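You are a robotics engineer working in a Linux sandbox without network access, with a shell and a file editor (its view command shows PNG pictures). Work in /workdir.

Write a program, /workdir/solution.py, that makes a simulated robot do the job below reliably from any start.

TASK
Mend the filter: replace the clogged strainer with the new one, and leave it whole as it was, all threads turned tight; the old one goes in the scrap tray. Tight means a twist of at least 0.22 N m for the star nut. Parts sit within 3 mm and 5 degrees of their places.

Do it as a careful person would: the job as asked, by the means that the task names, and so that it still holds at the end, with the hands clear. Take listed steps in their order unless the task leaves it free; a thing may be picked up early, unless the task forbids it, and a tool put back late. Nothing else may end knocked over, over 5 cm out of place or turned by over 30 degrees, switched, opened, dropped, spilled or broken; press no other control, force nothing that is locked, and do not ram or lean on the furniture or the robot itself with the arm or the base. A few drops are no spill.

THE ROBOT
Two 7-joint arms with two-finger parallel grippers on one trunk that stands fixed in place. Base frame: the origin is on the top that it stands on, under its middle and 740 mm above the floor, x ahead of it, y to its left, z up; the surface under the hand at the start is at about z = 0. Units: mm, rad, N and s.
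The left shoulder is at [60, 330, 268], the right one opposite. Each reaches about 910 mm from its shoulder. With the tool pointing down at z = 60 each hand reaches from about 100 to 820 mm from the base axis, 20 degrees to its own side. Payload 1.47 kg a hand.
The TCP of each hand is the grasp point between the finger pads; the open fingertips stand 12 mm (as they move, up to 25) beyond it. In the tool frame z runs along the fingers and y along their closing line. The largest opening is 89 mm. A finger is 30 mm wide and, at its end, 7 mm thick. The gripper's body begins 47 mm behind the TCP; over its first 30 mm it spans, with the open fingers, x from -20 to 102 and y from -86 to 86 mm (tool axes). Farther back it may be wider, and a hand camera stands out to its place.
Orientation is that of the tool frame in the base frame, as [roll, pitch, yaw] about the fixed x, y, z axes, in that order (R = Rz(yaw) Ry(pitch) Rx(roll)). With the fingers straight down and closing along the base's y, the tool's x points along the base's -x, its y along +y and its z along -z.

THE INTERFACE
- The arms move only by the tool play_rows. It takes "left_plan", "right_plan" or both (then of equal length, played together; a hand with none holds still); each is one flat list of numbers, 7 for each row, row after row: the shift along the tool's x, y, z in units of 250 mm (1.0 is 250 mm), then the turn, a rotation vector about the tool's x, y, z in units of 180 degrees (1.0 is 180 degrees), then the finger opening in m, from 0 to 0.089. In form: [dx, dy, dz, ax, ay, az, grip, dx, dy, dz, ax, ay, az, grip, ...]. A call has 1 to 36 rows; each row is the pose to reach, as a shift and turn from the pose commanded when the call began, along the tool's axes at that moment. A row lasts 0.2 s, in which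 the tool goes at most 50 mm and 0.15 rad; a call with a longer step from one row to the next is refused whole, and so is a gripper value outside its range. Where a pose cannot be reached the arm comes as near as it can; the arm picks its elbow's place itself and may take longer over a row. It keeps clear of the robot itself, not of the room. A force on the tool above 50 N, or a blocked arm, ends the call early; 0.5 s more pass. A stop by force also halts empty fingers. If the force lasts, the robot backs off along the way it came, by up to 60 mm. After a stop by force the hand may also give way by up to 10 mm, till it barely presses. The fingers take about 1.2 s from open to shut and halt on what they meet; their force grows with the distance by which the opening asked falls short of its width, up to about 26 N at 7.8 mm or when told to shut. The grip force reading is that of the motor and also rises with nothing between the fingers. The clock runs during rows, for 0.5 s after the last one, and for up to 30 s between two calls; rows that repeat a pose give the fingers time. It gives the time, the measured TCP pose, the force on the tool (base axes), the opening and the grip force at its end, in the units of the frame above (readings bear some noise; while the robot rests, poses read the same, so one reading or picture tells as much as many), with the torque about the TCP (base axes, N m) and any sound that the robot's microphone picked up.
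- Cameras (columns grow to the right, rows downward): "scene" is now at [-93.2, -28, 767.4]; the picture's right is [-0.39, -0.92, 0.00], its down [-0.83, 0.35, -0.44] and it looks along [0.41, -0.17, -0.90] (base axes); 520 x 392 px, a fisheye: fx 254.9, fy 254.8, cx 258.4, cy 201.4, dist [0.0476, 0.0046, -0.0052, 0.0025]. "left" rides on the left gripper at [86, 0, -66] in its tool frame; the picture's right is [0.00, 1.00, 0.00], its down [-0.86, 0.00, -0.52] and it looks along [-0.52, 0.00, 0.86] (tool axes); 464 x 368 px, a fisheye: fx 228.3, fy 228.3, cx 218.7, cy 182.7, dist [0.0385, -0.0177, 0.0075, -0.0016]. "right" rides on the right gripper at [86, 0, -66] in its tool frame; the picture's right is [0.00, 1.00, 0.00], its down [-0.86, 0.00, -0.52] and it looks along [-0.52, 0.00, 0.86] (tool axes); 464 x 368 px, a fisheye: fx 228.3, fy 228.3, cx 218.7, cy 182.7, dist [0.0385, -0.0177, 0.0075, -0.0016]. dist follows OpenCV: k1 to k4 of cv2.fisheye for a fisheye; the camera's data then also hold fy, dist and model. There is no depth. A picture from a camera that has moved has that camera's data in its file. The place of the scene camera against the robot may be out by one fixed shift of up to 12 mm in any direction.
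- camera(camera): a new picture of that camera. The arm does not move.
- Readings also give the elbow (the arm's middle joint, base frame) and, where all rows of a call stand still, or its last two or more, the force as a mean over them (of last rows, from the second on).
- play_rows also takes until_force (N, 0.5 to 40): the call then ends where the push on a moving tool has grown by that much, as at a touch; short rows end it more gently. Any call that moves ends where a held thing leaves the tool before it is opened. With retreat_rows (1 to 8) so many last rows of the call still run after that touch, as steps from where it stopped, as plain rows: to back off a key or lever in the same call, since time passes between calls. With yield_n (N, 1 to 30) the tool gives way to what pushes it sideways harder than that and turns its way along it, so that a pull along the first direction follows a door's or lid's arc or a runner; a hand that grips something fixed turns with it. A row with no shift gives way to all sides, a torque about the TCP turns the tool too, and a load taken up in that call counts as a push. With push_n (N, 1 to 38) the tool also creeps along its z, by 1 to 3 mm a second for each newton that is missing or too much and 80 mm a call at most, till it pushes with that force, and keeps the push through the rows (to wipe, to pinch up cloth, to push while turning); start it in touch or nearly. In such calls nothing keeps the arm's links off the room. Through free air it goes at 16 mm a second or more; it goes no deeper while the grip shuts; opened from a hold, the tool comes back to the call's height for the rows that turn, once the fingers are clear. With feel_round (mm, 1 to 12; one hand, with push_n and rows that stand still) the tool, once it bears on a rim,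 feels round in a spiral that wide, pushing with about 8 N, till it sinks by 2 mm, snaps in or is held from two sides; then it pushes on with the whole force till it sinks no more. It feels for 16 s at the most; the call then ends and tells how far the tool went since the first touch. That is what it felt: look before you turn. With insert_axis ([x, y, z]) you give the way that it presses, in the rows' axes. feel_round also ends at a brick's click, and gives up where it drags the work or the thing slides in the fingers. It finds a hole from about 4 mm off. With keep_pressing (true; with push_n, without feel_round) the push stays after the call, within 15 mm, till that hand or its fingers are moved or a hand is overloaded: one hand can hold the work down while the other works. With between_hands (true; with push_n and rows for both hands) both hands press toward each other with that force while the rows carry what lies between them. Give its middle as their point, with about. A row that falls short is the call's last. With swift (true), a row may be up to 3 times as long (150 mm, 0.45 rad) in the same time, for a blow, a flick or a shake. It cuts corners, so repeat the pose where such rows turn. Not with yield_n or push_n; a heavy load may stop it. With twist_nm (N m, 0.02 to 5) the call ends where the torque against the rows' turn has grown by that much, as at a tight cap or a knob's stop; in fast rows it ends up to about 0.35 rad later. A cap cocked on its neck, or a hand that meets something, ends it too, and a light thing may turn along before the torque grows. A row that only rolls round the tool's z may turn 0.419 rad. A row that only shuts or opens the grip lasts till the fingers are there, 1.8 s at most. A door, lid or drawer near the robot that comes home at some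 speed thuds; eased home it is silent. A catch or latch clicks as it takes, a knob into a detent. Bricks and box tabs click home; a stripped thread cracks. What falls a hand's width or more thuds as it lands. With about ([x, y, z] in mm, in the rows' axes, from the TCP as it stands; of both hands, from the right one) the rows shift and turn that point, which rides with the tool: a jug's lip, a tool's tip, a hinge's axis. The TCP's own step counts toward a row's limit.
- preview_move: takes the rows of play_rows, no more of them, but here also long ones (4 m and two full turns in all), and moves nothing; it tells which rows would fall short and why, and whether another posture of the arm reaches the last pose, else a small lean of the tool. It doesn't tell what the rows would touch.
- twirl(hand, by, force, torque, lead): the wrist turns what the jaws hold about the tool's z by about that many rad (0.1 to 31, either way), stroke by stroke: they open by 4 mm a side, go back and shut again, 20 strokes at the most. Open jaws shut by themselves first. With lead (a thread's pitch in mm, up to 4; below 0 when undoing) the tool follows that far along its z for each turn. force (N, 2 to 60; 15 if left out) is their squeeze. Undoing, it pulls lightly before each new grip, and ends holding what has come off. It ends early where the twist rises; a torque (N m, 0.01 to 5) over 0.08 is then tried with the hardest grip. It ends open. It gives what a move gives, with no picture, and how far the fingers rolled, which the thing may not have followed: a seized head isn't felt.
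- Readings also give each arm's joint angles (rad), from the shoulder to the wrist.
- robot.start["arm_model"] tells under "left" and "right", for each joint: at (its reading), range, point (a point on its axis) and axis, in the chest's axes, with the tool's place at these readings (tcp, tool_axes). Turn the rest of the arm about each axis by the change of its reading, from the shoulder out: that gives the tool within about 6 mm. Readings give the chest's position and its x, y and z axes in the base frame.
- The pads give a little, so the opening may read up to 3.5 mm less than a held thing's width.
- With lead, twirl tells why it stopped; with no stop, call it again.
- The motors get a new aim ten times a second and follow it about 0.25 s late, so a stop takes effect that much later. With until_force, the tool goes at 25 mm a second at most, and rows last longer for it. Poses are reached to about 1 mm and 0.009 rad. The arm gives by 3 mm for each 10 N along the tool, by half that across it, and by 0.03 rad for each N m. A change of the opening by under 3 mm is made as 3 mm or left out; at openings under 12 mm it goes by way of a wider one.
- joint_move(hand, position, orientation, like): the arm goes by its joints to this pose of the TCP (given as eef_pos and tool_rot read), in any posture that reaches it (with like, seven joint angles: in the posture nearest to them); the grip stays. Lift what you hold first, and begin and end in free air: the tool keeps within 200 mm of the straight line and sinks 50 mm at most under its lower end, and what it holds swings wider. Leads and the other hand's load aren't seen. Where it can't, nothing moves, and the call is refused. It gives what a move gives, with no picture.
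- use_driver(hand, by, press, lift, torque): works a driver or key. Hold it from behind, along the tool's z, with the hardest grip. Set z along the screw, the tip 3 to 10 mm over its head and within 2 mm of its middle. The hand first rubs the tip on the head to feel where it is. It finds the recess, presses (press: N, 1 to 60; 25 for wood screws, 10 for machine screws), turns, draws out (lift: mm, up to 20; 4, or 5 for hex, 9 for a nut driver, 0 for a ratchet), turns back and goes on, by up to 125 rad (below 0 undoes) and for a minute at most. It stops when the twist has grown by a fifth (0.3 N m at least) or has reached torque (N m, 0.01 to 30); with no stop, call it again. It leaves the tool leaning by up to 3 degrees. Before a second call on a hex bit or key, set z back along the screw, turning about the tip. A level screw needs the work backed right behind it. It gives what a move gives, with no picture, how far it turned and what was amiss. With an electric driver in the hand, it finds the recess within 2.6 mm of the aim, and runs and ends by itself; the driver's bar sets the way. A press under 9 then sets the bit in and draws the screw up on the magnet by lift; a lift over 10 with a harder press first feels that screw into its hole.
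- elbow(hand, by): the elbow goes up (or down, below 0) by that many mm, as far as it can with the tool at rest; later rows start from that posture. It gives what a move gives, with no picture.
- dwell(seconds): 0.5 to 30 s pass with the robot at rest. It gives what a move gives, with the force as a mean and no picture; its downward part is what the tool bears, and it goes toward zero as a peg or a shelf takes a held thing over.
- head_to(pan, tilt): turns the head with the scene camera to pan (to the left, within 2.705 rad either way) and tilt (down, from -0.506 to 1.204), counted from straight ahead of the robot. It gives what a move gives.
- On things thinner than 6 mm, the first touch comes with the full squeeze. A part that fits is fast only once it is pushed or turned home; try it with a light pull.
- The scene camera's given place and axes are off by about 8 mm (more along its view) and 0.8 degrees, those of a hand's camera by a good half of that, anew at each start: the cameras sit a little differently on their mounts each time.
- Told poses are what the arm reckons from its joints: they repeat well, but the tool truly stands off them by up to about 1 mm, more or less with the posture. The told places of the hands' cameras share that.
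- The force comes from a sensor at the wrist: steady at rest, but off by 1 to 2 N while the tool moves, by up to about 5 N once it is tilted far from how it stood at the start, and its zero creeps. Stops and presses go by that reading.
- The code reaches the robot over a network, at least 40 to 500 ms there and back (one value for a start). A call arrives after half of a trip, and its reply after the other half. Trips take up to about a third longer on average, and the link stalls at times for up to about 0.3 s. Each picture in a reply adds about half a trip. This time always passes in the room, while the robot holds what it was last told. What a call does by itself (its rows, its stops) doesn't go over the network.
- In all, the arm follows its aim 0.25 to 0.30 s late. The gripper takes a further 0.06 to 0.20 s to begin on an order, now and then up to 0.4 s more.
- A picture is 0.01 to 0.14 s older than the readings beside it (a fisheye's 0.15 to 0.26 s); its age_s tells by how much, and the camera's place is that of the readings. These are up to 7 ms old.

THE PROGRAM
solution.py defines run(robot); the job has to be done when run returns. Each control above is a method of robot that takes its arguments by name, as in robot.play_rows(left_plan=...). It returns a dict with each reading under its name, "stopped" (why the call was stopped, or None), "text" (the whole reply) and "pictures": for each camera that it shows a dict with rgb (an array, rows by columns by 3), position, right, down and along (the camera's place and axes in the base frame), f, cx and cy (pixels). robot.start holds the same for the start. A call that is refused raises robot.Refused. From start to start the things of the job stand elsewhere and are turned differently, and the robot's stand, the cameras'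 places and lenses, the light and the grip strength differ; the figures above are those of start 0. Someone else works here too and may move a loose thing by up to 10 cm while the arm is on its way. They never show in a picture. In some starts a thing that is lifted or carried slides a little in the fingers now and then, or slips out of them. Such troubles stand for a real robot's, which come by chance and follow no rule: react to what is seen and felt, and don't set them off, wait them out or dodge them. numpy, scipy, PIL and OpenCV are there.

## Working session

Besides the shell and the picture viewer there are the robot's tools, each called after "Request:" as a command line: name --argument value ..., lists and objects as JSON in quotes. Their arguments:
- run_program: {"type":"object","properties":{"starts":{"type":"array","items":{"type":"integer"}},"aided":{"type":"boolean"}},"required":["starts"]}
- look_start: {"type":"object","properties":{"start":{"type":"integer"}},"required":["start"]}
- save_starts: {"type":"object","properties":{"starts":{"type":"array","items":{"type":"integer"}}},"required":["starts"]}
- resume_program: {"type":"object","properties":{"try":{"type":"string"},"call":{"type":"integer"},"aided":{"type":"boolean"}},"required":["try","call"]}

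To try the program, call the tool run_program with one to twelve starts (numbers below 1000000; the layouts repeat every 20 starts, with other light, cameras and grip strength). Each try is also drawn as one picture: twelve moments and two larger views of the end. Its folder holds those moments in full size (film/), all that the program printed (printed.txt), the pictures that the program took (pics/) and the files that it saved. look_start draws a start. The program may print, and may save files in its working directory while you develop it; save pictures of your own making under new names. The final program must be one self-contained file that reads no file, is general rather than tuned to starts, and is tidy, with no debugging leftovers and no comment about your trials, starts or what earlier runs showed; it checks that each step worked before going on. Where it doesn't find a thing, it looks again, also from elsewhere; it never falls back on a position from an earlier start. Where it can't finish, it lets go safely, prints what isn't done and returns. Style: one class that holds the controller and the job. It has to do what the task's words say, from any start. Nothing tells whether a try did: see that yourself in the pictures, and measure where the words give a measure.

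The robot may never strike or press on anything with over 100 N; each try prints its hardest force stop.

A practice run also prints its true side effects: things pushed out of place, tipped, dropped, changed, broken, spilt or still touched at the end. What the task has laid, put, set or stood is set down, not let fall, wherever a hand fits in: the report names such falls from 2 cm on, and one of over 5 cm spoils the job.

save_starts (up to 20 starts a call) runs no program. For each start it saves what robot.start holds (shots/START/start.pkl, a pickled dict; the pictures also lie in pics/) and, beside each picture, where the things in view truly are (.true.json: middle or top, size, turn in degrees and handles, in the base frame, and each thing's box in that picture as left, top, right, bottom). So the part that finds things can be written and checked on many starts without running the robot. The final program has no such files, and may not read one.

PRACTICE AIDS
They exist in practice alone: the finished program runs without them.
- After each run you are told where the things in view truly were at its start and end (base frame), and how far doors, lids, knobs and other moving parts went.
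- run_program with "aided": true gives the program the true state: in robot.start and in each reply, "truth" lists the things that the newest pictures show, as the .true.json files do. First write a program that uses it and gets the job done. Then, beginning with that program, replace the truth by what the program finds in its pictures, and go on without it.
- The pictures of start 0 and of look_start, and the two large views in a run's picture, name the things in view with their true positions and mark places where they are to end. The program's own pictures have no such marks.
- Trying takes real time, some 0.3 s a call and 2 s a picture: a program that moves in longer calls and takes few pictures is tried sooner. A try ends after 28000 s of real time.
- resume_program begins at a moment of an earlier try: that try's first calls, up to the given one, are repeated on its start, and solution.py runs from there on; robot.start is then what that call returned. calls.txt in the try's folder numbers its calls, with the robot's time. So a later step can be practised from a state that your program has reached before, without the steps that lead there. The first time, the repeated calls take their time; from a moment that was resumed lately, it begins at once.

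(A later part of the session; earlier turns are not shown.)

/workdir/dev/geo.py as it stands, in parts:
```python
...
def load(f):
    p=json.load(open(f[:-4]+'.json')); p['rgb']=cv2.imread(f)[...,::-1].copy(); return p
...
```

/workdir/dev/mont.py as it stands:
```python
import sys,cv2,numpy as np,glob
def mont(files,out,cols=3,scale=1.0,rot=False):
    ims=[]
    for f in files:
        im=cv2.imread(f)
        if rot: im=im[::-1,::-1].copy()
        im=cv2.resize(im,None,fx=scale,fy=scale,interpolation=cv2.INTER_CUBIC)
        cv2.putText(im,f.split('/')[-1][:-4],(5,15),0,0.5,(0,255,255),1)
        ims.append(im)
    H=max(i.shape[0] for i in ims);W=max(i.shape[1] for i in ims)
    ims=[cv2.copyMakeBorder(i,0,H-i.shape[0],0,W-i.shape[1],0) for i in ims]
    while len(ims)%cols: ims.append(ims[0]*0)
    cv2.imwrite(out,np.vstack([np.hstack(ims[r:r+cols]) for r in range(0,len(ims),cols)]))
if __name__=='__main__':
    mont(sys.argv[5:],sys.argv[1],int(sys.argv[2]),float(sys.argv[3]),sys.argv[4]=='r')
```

View /workdir/start0/pics/000_scene.png

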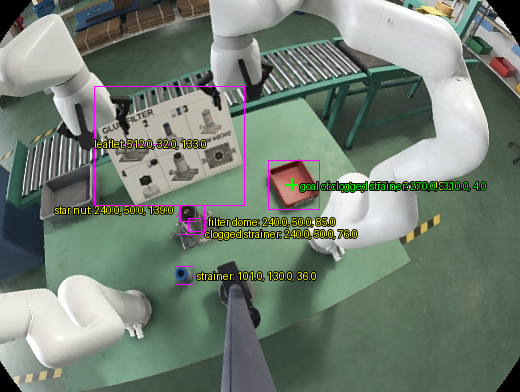

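View /workdir/my/scenes0.png

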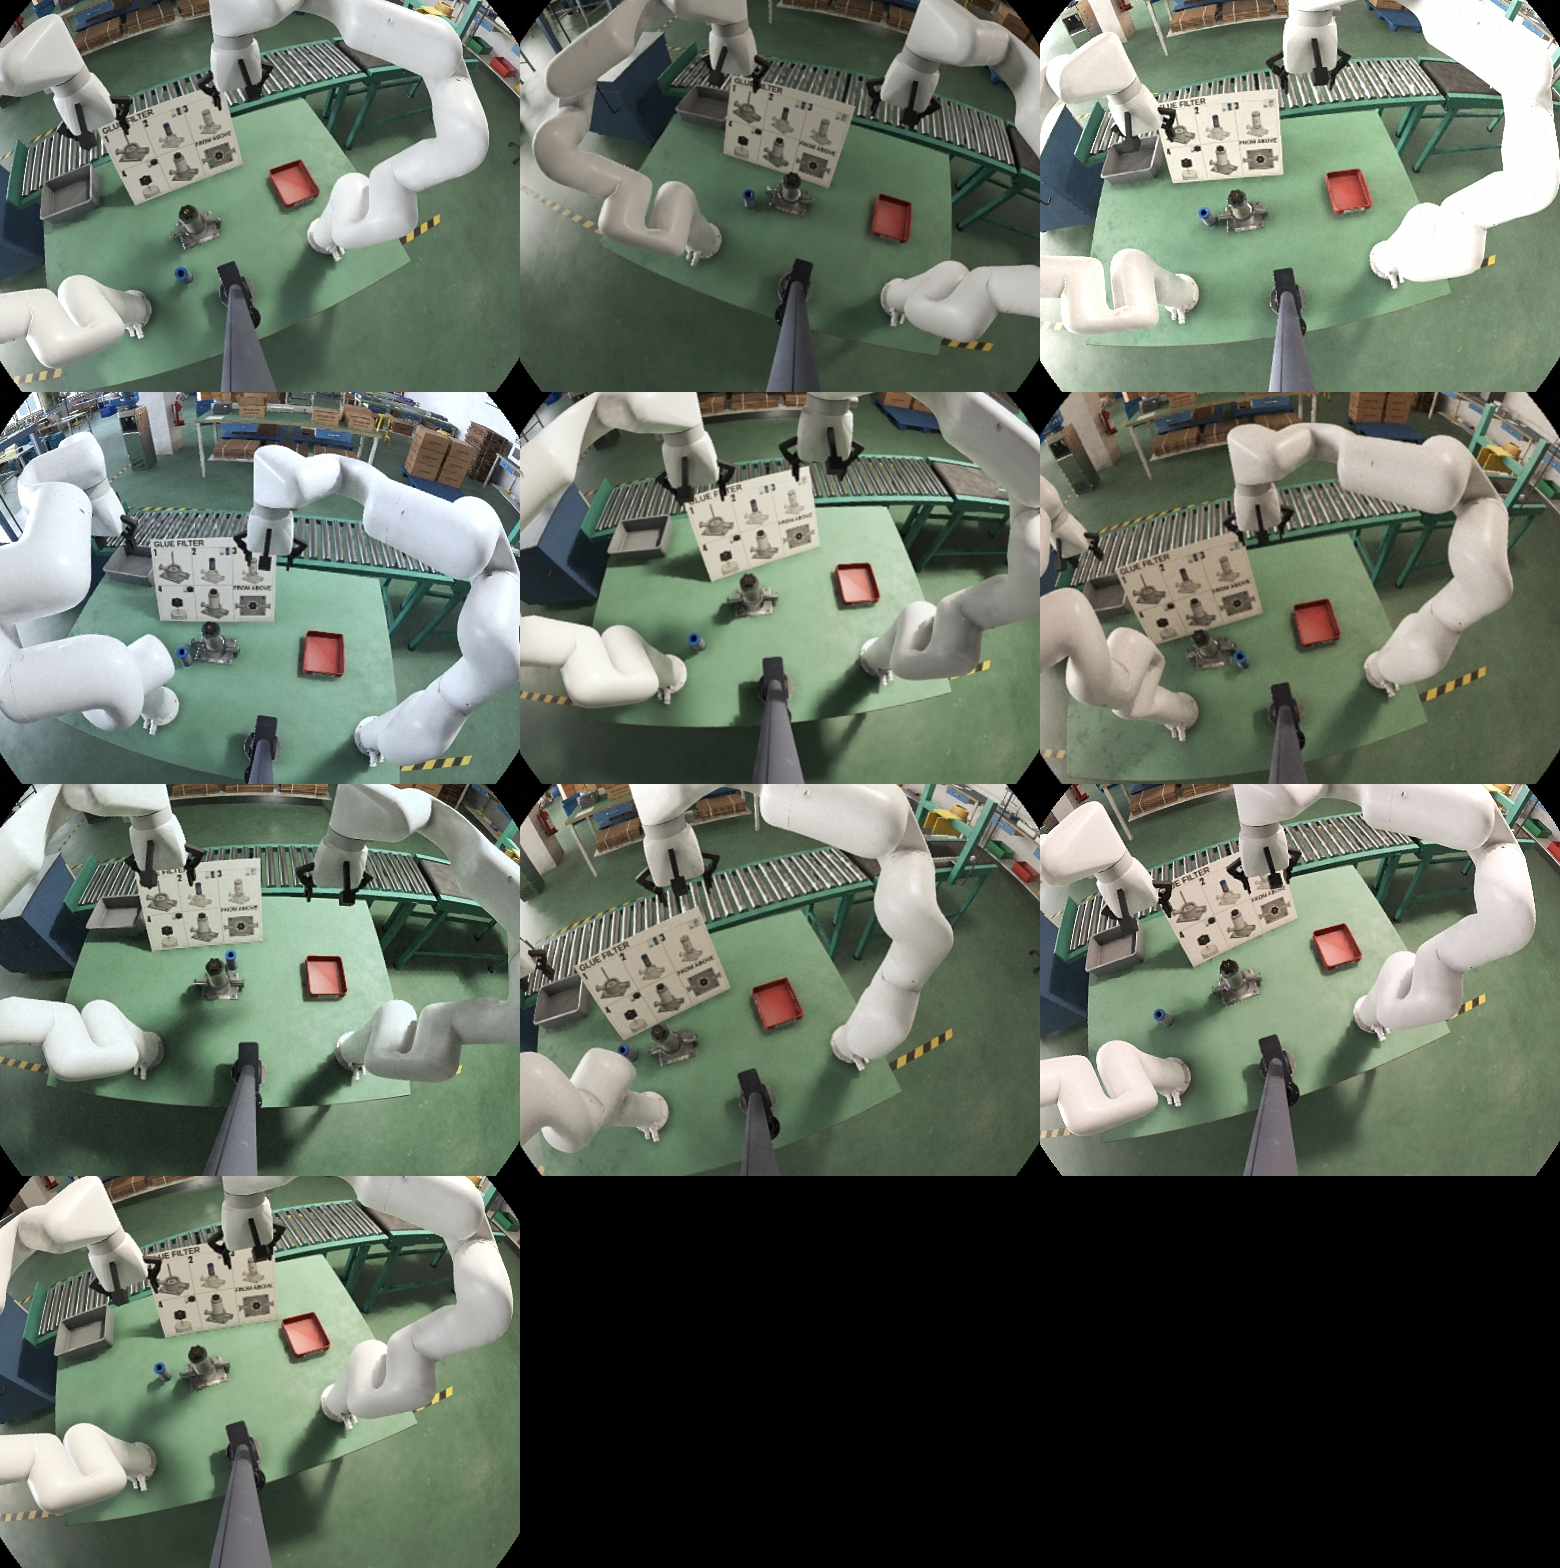

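```bash
cd /workdir; python3 - <<'E'
import json,glob,pickle
for s in range(20):
    t=json.load(open(f'shots/{s}/pics/000_scene.true.json'))
    if s==0: print(json.dumps(t)[:2500])
    st=pickle.load(open(f'shots/{s}/start.pkl','rb'))
    tt=t if isinstance(t,list) else t.get('things',t)
    d={x['name']:x for x in tt}
    print(s,{k:(d[k].get('centre') or d[k].get('top'),d[k].get('yaw')) for k in ('star nut','strainer','scrap tray','leaflet') if k in d}, st['left_eef_pos'],st['right_eef_pos'],st['head pan, tilt'])
E
ls runs/003_start0/pics | head -80; ls runs/006_start0/pics | grep png | tr '\n' ' '; ls runs/008_start0/pics | grep png | tr '\n' ' '
```

```text
{"time_s": 0.0, "things": [{"name": "strainer", "centre": [101.0, 130.0, 36.0], "size": [38.0, 38.0, 72.0], "yaw": -90.0, "tilt": 0, "foot_top_z": [0.0, 72.0], "box": [175, 266, 193, 284]}, {"name": "filter dome", "centre": [240.0, 50.0, 85.0], "size": [56.0, 56.0, 90.0], "yaw": -90.0, "tilt": 0, "foot_top_z": [40.0, 130.0], "box": [179, 205, 204, 234]}, {"name": "star nut", "centre": [240.0, 50.0, 139.0], "size": [40.0, 40.0, 18.0], "yaw": -90.0, "tilt": 0, "foot_top_z": [130.0, 148.0], "box": [180, 205, 195, 221]}, {"name": "clogged strainer", "centre": [240.0, 50.0, 76.0], "size": [38.0, 38.0, 72.0], "yaw": -90.0, "tilt": 0, "foot_top_z": [40.0, 112.0], "box": [188, 218, 201, 231]}, {"name": "scrap", "top": [270.0, -310.0, 4.0], "size": [124.0, 144.0], "yaw": -90.0}, {"name": "leaflet", "centre": [512.0, 32.0, 133.0], "size": [420.0, 193.0, 265.0], "yaw": -89.0, "tilt": 0, "foot_top_z": [0.0, 265.0], "box": [94, 86, 244, 205]}, {"name": "scrap tray", "centre": [270.0, -310.0, 18.0], "size": [130.0, 150.0, 35.0], "yaw": -90.0, "tilt": 0, "foot_top_z": [0.0, 35.0], "box": [268, 160, 319, 209]}]}
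0 {'star nut': ([240.0, 50.0, 139.0], -90.0), 'strainer': ([101.0, 130.0, 36.0], -90.0), 'scrap tray': ([270.0, -310.0, 18.0], -90.0), 'leaflet': ([512.0, 32.0, 133.0], -89.0)} [360.4, 153.6, 394.6] [357.4, -159.0, 374.9] [-0.398, 1.11]
1 {'star nut': ([290.0, 100.0, 139.0], -90.0), 'strainer': ([233.0, 225.0, 36.0], 27.0), 'scrap tray': ([320.0, -260.0, 18.0], -90.0), 'leaflet': ([485.0, 185.0, 133.0], -94.0)} [373.1, 274.7, 387.5] [376.5, -107.8, 397.5] [0.319, 1.112]
2 {'star nut': ([290.0, 100.0, 139.0], -90.0), 'strainer': ([292.0, 219.0, 36.0], -58.0), 'scrap tray': ([320.0, -260.0, 18.0], -90.0), 'leaflet': ([548.0, 149.0, 133.0], -96.0)} [375.0, 270.0, 338.0] [374.5, -113.7, 426.9] [-0.159, 1.091]
3 {'star nut': ([290.0, 200.0, 139.0], -90.0), 'strainer': ([228.0, 285.0, 36.0], -179.0), 'scrap tray': ([320.0, -160.0, 18.0], -90.0), 'leaflet': ([490.0, 242.0, 133.0], -81.0)} [331.9, 426.0, 401.9] [388.2, 47.4, 336.7] [0.171, 0.892]
4 {'star nut': ([290.0, 50.0, 139.0], -90.0), 'strainer': ([151.0, 225.0, 36.0], 145.0), 'leaflet': ([532.0, 19.0, 133.0], -74.0)} [369.2, 129.9, 392.8] [369.4, -130.1, 432.2] [-0.093, 1.073]
5 {'star nut': ([240.0, 200.0, 139.0], -90.0), 'strainer': ([185.0, 99.0, 36.0], -51.0), 'scrap tray': ([270.0, -160.0, 18.0], -90.0), 'leaflet': ([425.0, 229.0, 133.0], -84.0)} [443.8, 492.1, 347.1] [390.6, -28.7, 331.5] [-0.23, 1.0]
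6 {'star nut': ([290.0, 100.0, 139.0], -90.0), 'strainer': ([370.0, 62.0, 36.0], -60.0), 'scrap tray': ([320.0, -260.0, 18.0], -90.0), 'leaflet': ([551.0, 172.0, 133.0], -85.0)} [352.2, 171.4, 409.7] [344.6, -186.7, 366.7] [-0.012, 1.105]
7 {'star nut': ([240.0, 200.0, 139.0], -90.0), 'strainer': ([254.0, 355.0, 36.0], 79.0), 'leaflet': ([448.0, 191.0, 133.0], -81.0)} [375.1, 453.3, 360.3] [391.4, 5.2, 430.8] [-0.36, 1.035]
8 {'star nut': ([290.0, 50.0, 139.0], -90.0), 'strainer': ([247.0, 309.0, 36.0], 20.0), 'scrap tray': ([320.0, -310.0, 18.0], -90.0), 'leaflet': ([546.0, -2.0, 133.0], -80.0)} [349.3, 176.7, 357.4] [376.0, -110.2, 326.9] [-0.318, 1.159]
9 {'star nut': ([290.0, 50.0, 139.0], -90.0), 'strainer': ([319.0, 186.0, 36.0], -100.0), 'scrap tray': ([320.0, -310.0, 18.0], -90.0), 'leaflet': ([542.0, -53.0, 133.0], -98.0)} [366.7, 137.3, 351.4] [367.5, -136.7, 361.8] [-0.293, 1.157]
10 {'star nut': ([240.0, 50.0, 139.0], -90.0), 'strainer': ([155.0, 61.0, 36.0], -73.0), 'scrap tray': ([270.0, -310.0, 18.0], -90.0), 'leaflet': ([483.0, 124.0, 133.0], -109.0)} [383.2, 79.6, 374.7] [347.3, -180.6, 332.9] [0.166, 0.866]
11 {'star nut': ([290.0, 50.0, 139.0], -90.0), 'strainer': ([146.0, 191.0, 36.0], -104.0), 'scrap tray': ([320.0, -310.0, 18.0], -90.0), 'leaflet': ([533.0, 103.0, 133.0], -107.0)} [372.7, 122.0, 394.0] [343.4, -188.6, 382.5] [0.073, 0.785]
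12 {'star nut': ([290.0, 50.0, 139.0], -90.0), 'strainer': ([339.0, 140.0, 36.0], -100.0), 'scrap tray': ([320.0, -310.0, 18.0], -90.0), 'leaflet': ([582.0, 134.0, 133.0], -84.0)} [374.2, 114.5, 347.2] [363.3, -146.0, 394.9] [-0.374, 0.686]
13 {'star nut': ([290.0, 150.0, 139.0], -90.0), 'strainer': ([348.0, 256.0, 36.0], 99.0), 'scrap tray': ([320.0, -210.0, 18.0], -90.0), 'leaflet': ([540.0, 20.0, 133.0], -88.0)} [312.2, 235.9, 429.0] [317.0, -45.1, 377.0] [-0.176, 1.0]
14 {'star nut': ([290.0, 0.0, 139.0], -90.0), 'strainer': ([218.0, 168.0, 36.0], 44.0), 'scrap tray': ([320.0, -360.0, 18.0], -90.0), 'leaflet': ([564.0, 90.0, 133.0], -85.0)} [375.7, 110.8, 332.5] [346.2, -183.3, 373.0] [-0.489, 1.037]
15 {'star nut': ([240.0, 200.0, 139.0], -90.0), 'strainer': ([247.0, 327.0, 36.0], -160.0), 'scrap tray': ([270.0, -160.0, 18.0], -90.0), 'leaflet': ([537.0, 158.0, 133.0], -85.0)} [340.3, 390.6, 355.9] [391.4, 11.0, 372.1] [0.086, 1.143]
16 {'star nut': ([290.0, 150.0, 139.0], -90.0), 'strainer': ([376.0, 407.0, 36.0], -124.0), 'scrap tray': ([320.0, -210.0, 18.0], -90.0), 'leaflet': ([527.0, 126.0, 133.0], -107.0)} [359.3, 292.3, 361.9] [390.9, -23.7, 404.1] [0.52, 1.025]
17 {'star nut': ([290.0, 200.0, 139.0], -90.0), 'strainer': ([204.0, 370.0, 36.0], -50.0), 'scrap tray': ([320.0, -160.0, 18.0], -90.0), 'leaflet': ([541.0, 166.0, 133.0], -97.0)} [353.2, 534.7, 345.4] [389.0, 44.2, 325.0] [-0.213, 1.047]
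18 {'star nut': ([240.0, 100.0, 139.0], -90.0), 'strainer': ([186.0, 14.0, 36.0], -123.0), 'scrap tray': ([270.0, -260.0, 18.0], -90.0), 'leaflet': ([522.0, 102.0, 133.0], -93.0)} [375.1, 112.3, 378.4] [350.8, -173.5, 425.8] [-0.044, 0.937]
19 {'star nut': ([290.0, 50.0, 139.0], -90.0), 'strainer': ([291.0, 333.0, 36.0], -13.0), 'scrap tray': ([320.0, -310.0, 18.0], -90.0), 'leaflet': ([516.0, 39.0, 133.0], -75.0)} [354.0, 167.0, 353.9] [378.6, -101.0, 333.3] [0.227, 0.892]
000_left.json
000_left.png
000_right.json
000_right.png
000_scene.json
000_scene.png
003_left.json
003_left.png
006_left.json
006_left.png
008_left.json
008_left.png
010_left.json
010_left.png
013_left.json
013_left.png
015_left.json
015_left.png
019_left.json
019_left.png
021_left.json
021_left.png
023_left.json
023_left.png
025_left.json
025_left.png
028_left.json
028_left.png
030_left.json
030_left.png
032_left.json
032_left.png
035_left.json
035_left.png
070_left.png 078_left.png 081_left.png 083_left.png 086_left.png 089_left.png 091_left.png 101_left.png 104_left.png 107_left.png 109_left.png 111_left.png 113_left.png 116_left.png 125_left.png 129_left.png 132_left.png 134_left.png 136_left.png 138_left.png 140_left.png 142_left.png 145_left.png 147_left.png 149_left.png 151_left.png 153_left.png 185_left.png 190_left.png 193_left.png 196_left.png 203_left.png 220_left.png 228_left.png 231_left.png 237_left.png 246_left.png 252_left.png 261_left.png 266_left.png 
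```

```bash
cd /workdir; python3 dev/mont.py my/m1.png 4 1 r runs/003_start0/pics/0{03,19,23,35}_left.png runs/006_start0/pics/{070,081,089,091,101,107,111,116,129,136,142,149}_left.png; python3 dev/mont.py my/m2.png 4 1 r runs/008_start0/pics/{185,190,193,196,203,220,228,231,237,246,252,261}_left.png
```

```text
(no output)
```

View /workdir/my/m1.png

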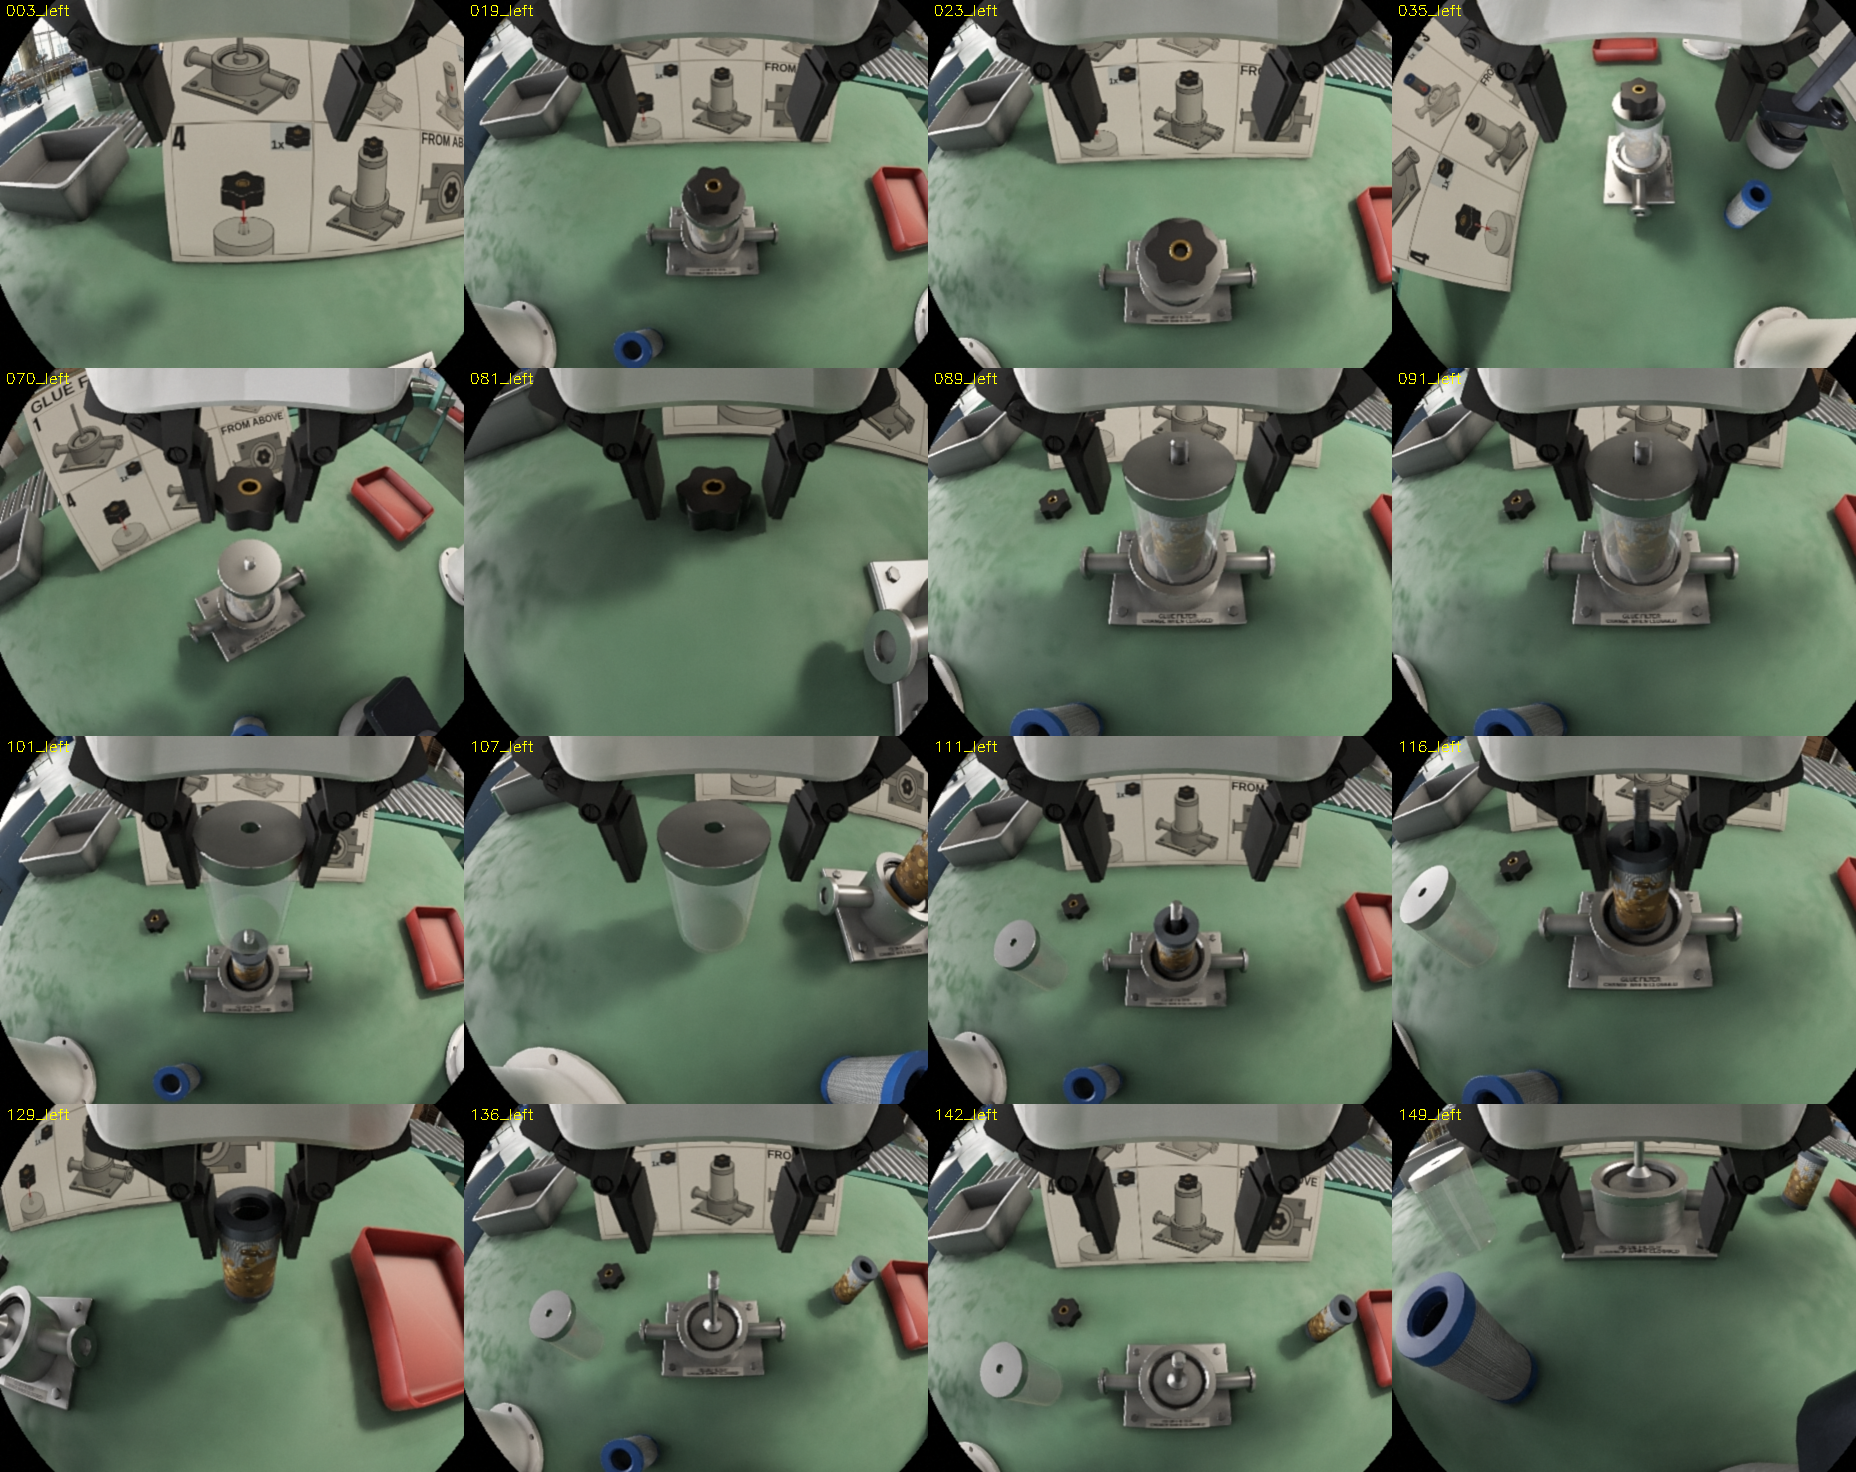

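View /workdir/my/m2.png

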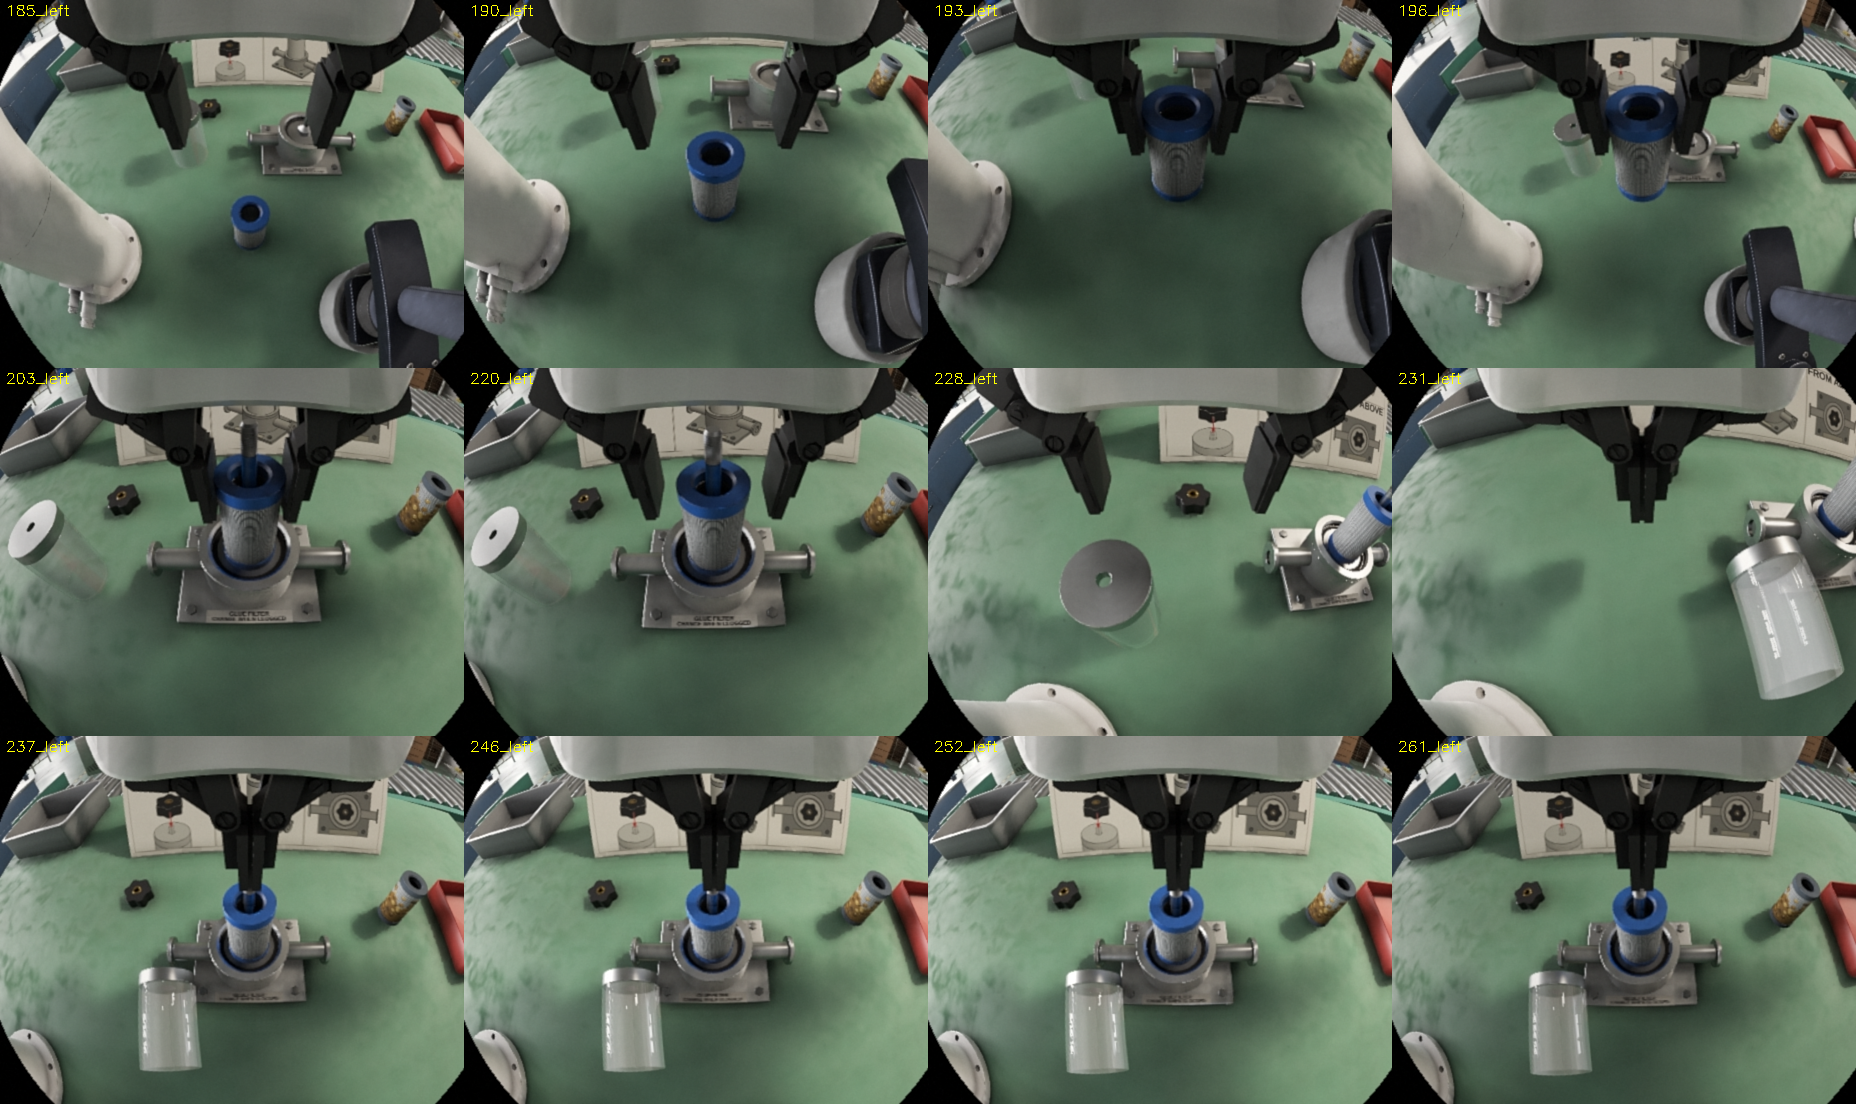

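```bash
cd /workdir; cat > dev/zoom.py <<'E'
import sys,cv2,numpy as np
def zoom(files,out,box,scale,cols,gamma=1.0):
    ims=[]
    for f in files:
        im=cv2.imread(f)[::-1,::-1][box[1]:box[3],box[0]:box[2]]
        im=(255*(im/255.)**gamma).astype(np.uint8)
        im=cv2.resize(im,None,fx=scale,fy=scale,interpolation=cv2.INTER_CUBIC)
        cv2.putText(im,f.split('/')[-1][:-4],(5,15),0,0.5,(0,255,255),1); ims.append(im)
    while len(ims)%cols: ims.append(ims[0]*0)
    cv2.imwrite(out,np.vstack([np.hstack(ims[r:r+cols]) for r in range(0,len(ims),cols)]))
if __name__=='__main__':
    zoom(sys.argv[6:],sys.argv[1],[int(v) for v in sys.argv[2].split(',')],float(sys.argv[3]),int(sys.argv[4]),float(sys.argv[5]))
E
python3 dev/zoom.py my/z.png 175,45,325,235 3 4 0.7 runs/006_start0/pics/{070,081,091,101,107,116,129}_left.png runs/008_start0/pics/196_left.png
```

```text
(no output)
```

View /workdir/my/z.png

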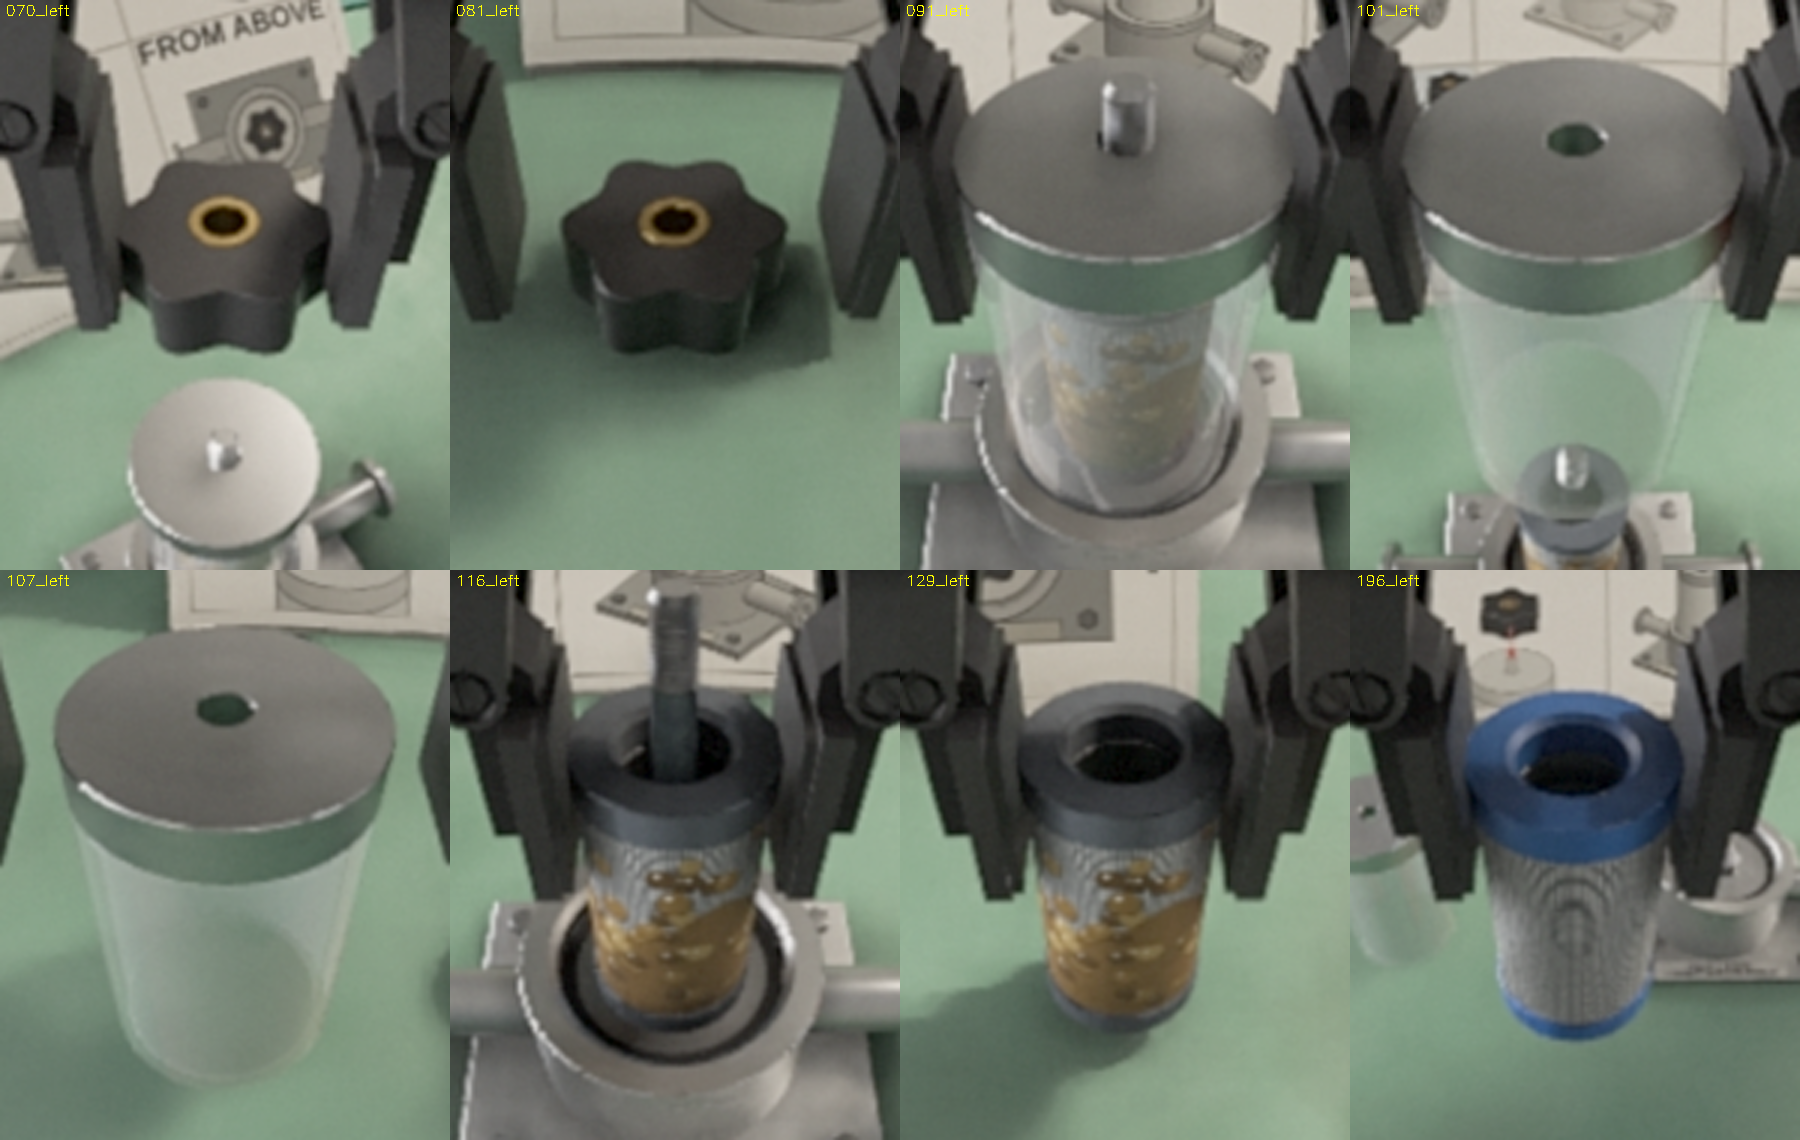

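```bash
cd /workdir; tail -n 45 dev/e8.py; echo ------; tail -n 32 dev/e9.py; echo -----; tail -n 30 dev/e10.py; cat runs/006_start0/pics/091_left.json; ls runs/006_start0 runs/006_start0/pics | head -30
```

```text
def run(robot):
    c = Ctl(robot)
    h = 'left'
    def spin(a, n, lead=0, hold=3, **kw):
        c.play(h, [([0, 0, lead * i / n], [0, 0, -a * i / n], c.grip[h]) for i in list(range(1, n + 1)) + [n] * hold], **kw)
    for k in range(10):
        spin(-0.02, 1); c.show(h, 'fine %d' % k); c.tr('star nut'); c.extra()
    for k in range(4):
        spin(-0.15, 3); c.show(h, 'more %d' % k); c.tr('star nut'); c.extra()
    c.last = robot.dwell(seconds=1); c.show(h, 'dwell'); c.extra()
    c.play(h, [([0, 0, 0], [0, 0, 0], 52)] * 3); c.show(h, 'open')
    c.play(h, [([0, 0, 0], [0, 0, 0], 0)] * 3); c.show(h, 'shut')
    for k in range(10):
        spin(0.02, 1); c.show(h, 'undo %d' % k); c.tr('star nut')
    spin(1.0, 3); c.show(h, 'undo')
    c.last = robot.twirl(hand=h, by=3, force=30, lead=1.25, torque=0.3); c.show(h, 'twirl', q=True); c.extra(); c.tr('star nut')
------
def run(robot):
    c = Ctl(robot)
    h = 'left'
    def spin(a, n, lead=0, hold=0, **kw):
        c.play(h, [([0, 0, lead * i / n], [0, 0, -a * i / n], c.grip[h]) for i in list(range(1, n + 1)) + [n] * hold], **kw)
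    def yaw():
        return [t['yaw'] for t in c.last['truth'] if t['name'] == 'star nut']
    def regrip():
        c.play(h, [([0, 0, 0], [0, 0, 0], 50)]); c.play(h, [([0, 0, 0], [0, 0, 0], 0)])
    spin(0.35, 3); regrip()
    for k in range(15):
        spin(-0.052, 1); T = [c.last['left_torque'][2]]
        for i in range(7):
            c.last = robot.dwell(seconds=0.5); T.append(c.last['left_torque'][2])
        print(yaw(), c.last['left_tool_rot'][2], T, round(np.mean(T), 3))
    for tw in (0.1, 0.2, 0.3):
        spin(1.0, 3); regrip(); print('from', yaw())
        spin(-1.2, 30, twist_nm=tw); print(tw, yaw(), c.last['left_torque'], c.last['stopped'])
        spin(-0.6, 15, twist_nm=tw); print(tw, yaw(), c.last['left_torque'], c.last['stopped'])
    spin(1.0, 3)
    c.last = robot.twirl(hand=h, by=3, force=60, lead=1.25, torque=0.35); c.show(h, 'twirl'); c.extra(); print(yaw())
    c.last = robot.twirl(hand=h, by=3, force=60, lead=1.25, torque=0.35); c.show(h, 'twirl'); c.extra(); print(yaw())
    c.last = robot.twirl(hand=h, by=1, force=60, lead=1.25, torque=0.5); c.show(h, 'twirl'); c.extra(); print(yaw())
-----
def run(robot):
    c = Ctl(robot)
    h = 'left'
    def spin(a, n, lead=0, hold=0, **kw):
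        c.play(h, [([0, 0, lead * i / n], [0, 0, -a * i / n], c.grip[h]) for i in list(range(1, n + 1)) + [n] * hold], **kw)
    def yaw():
        return [t['yaw'] for t in c.last['truth'] if t['name'] == 'star nut']
    for k in range(13):
        T = [c.last['left_torque'][2]]
        for i in range(5):
            c.last = robot.dwell(seconds=0.5); T.append(c.last['left_torque'][2])
        print(yaw(), c.last['left_tool_rot'][2], T, round(np.mean(T), 3))
        spin(0.045, 1)
    for k in range(12):
        spin(-0.06, 1); T = [c.last['left_torque'][2]]
        for i in range(3):
            c.last = robot.dwell(seconds=0.5); T.append(c.last['left_torque'][2])
        print(yaw(), c.last['left_tool_rot'][2], T, round(np.mean(T), 3))
{"position": [154.0, 49.8, 188.4], "right": [-0.0051, 1.0, -0.0008], "down": [0.856, 0.0048, 0.5169], "along": [0.5169, 0.002, -0.856], "f": 228.3, "cx": 218.7, "cy": 182.7, "fy": 228.3, "dist": [0.0385, -0.0177, 0.0075, -0.0016], "model": "fisheye", "age_s": 0.239}runs/006_start0:
calls.txt
film
film.png
pics
pics.pkl
printed.txt
solution.py

runs/006_start0/pics:
070_left.json
070_left.png
078_left.json
078_left.png
081_left.json
081_left.png
083_left.json
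083_left.png
086_left.json
086_left.png
089_left.json
089_left.png
091_left.json
091_left.png
101_left.json
101_left.png
104_left.json
104_left.png
107_left.json
107_left.png
```

```bash
cd /workdir; cat > dev/feat.py <<'E'
import sys,cv2,numpy as np
def ramp(x,a,b): return np.clip((x-a)/(b-a),0,1)
def feats(rgb):
    L=np.log(cv2.GaussianBlur(rgb.astype(np.float32),(0,0),0.6)+12)
    green=L[...,1]-(L[...,0]+L[...,2])/2; warm=L[...,0]-L[...,2]; light=L.mean(2)
    m=green>0.12
    g0,w0,l0=[np.median(c[m]) for c in (green,warm,light)]
    return green-g0,warm-w0,light-l0,(g0,w0,l0)
if __name__=='__main__':
    rows=[]
    for f in sys.argv[2:]:
        im=cv2.imread(f)
        if 'scene' not in f: im=im[::-1,::-1].copy()
        else: im=cv2.resize(im[12:380,28:492],(464,368))
        g,w,l,s=feats(im[...,::-1]); print(f,np.round(s,2))
        cm=lambda x,r: cv2.applyColorMap((255*ramp(x,-r,r)).astype(np.uint8),cv2.COLORMAP_TURBO)
        rows.append(np.hstack([im,cm(g,0.4),cm(w,1),cm(l,1.5)]))
    cv2.imwrite(sys.argv[1],np.vstack(rows))
E
python3 dev/feat.py my/z.png runs/006_start0/pics/{111,129}_left.png runs/008_start0/pics/237_left.png shots/1/pics/000_scene.png
```

```text
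runs/006_start0/pics/111_left.png [ 0.2  -0.    4.78]
runs/006_start0/pics/129_left.png [0.2  0.   4.82]
runs/008_start0/pics/237_left.png [ 0.2  -0.01  4.84]
shots/1/pics/000_scene.png [0.2  0.01 4.38]
```

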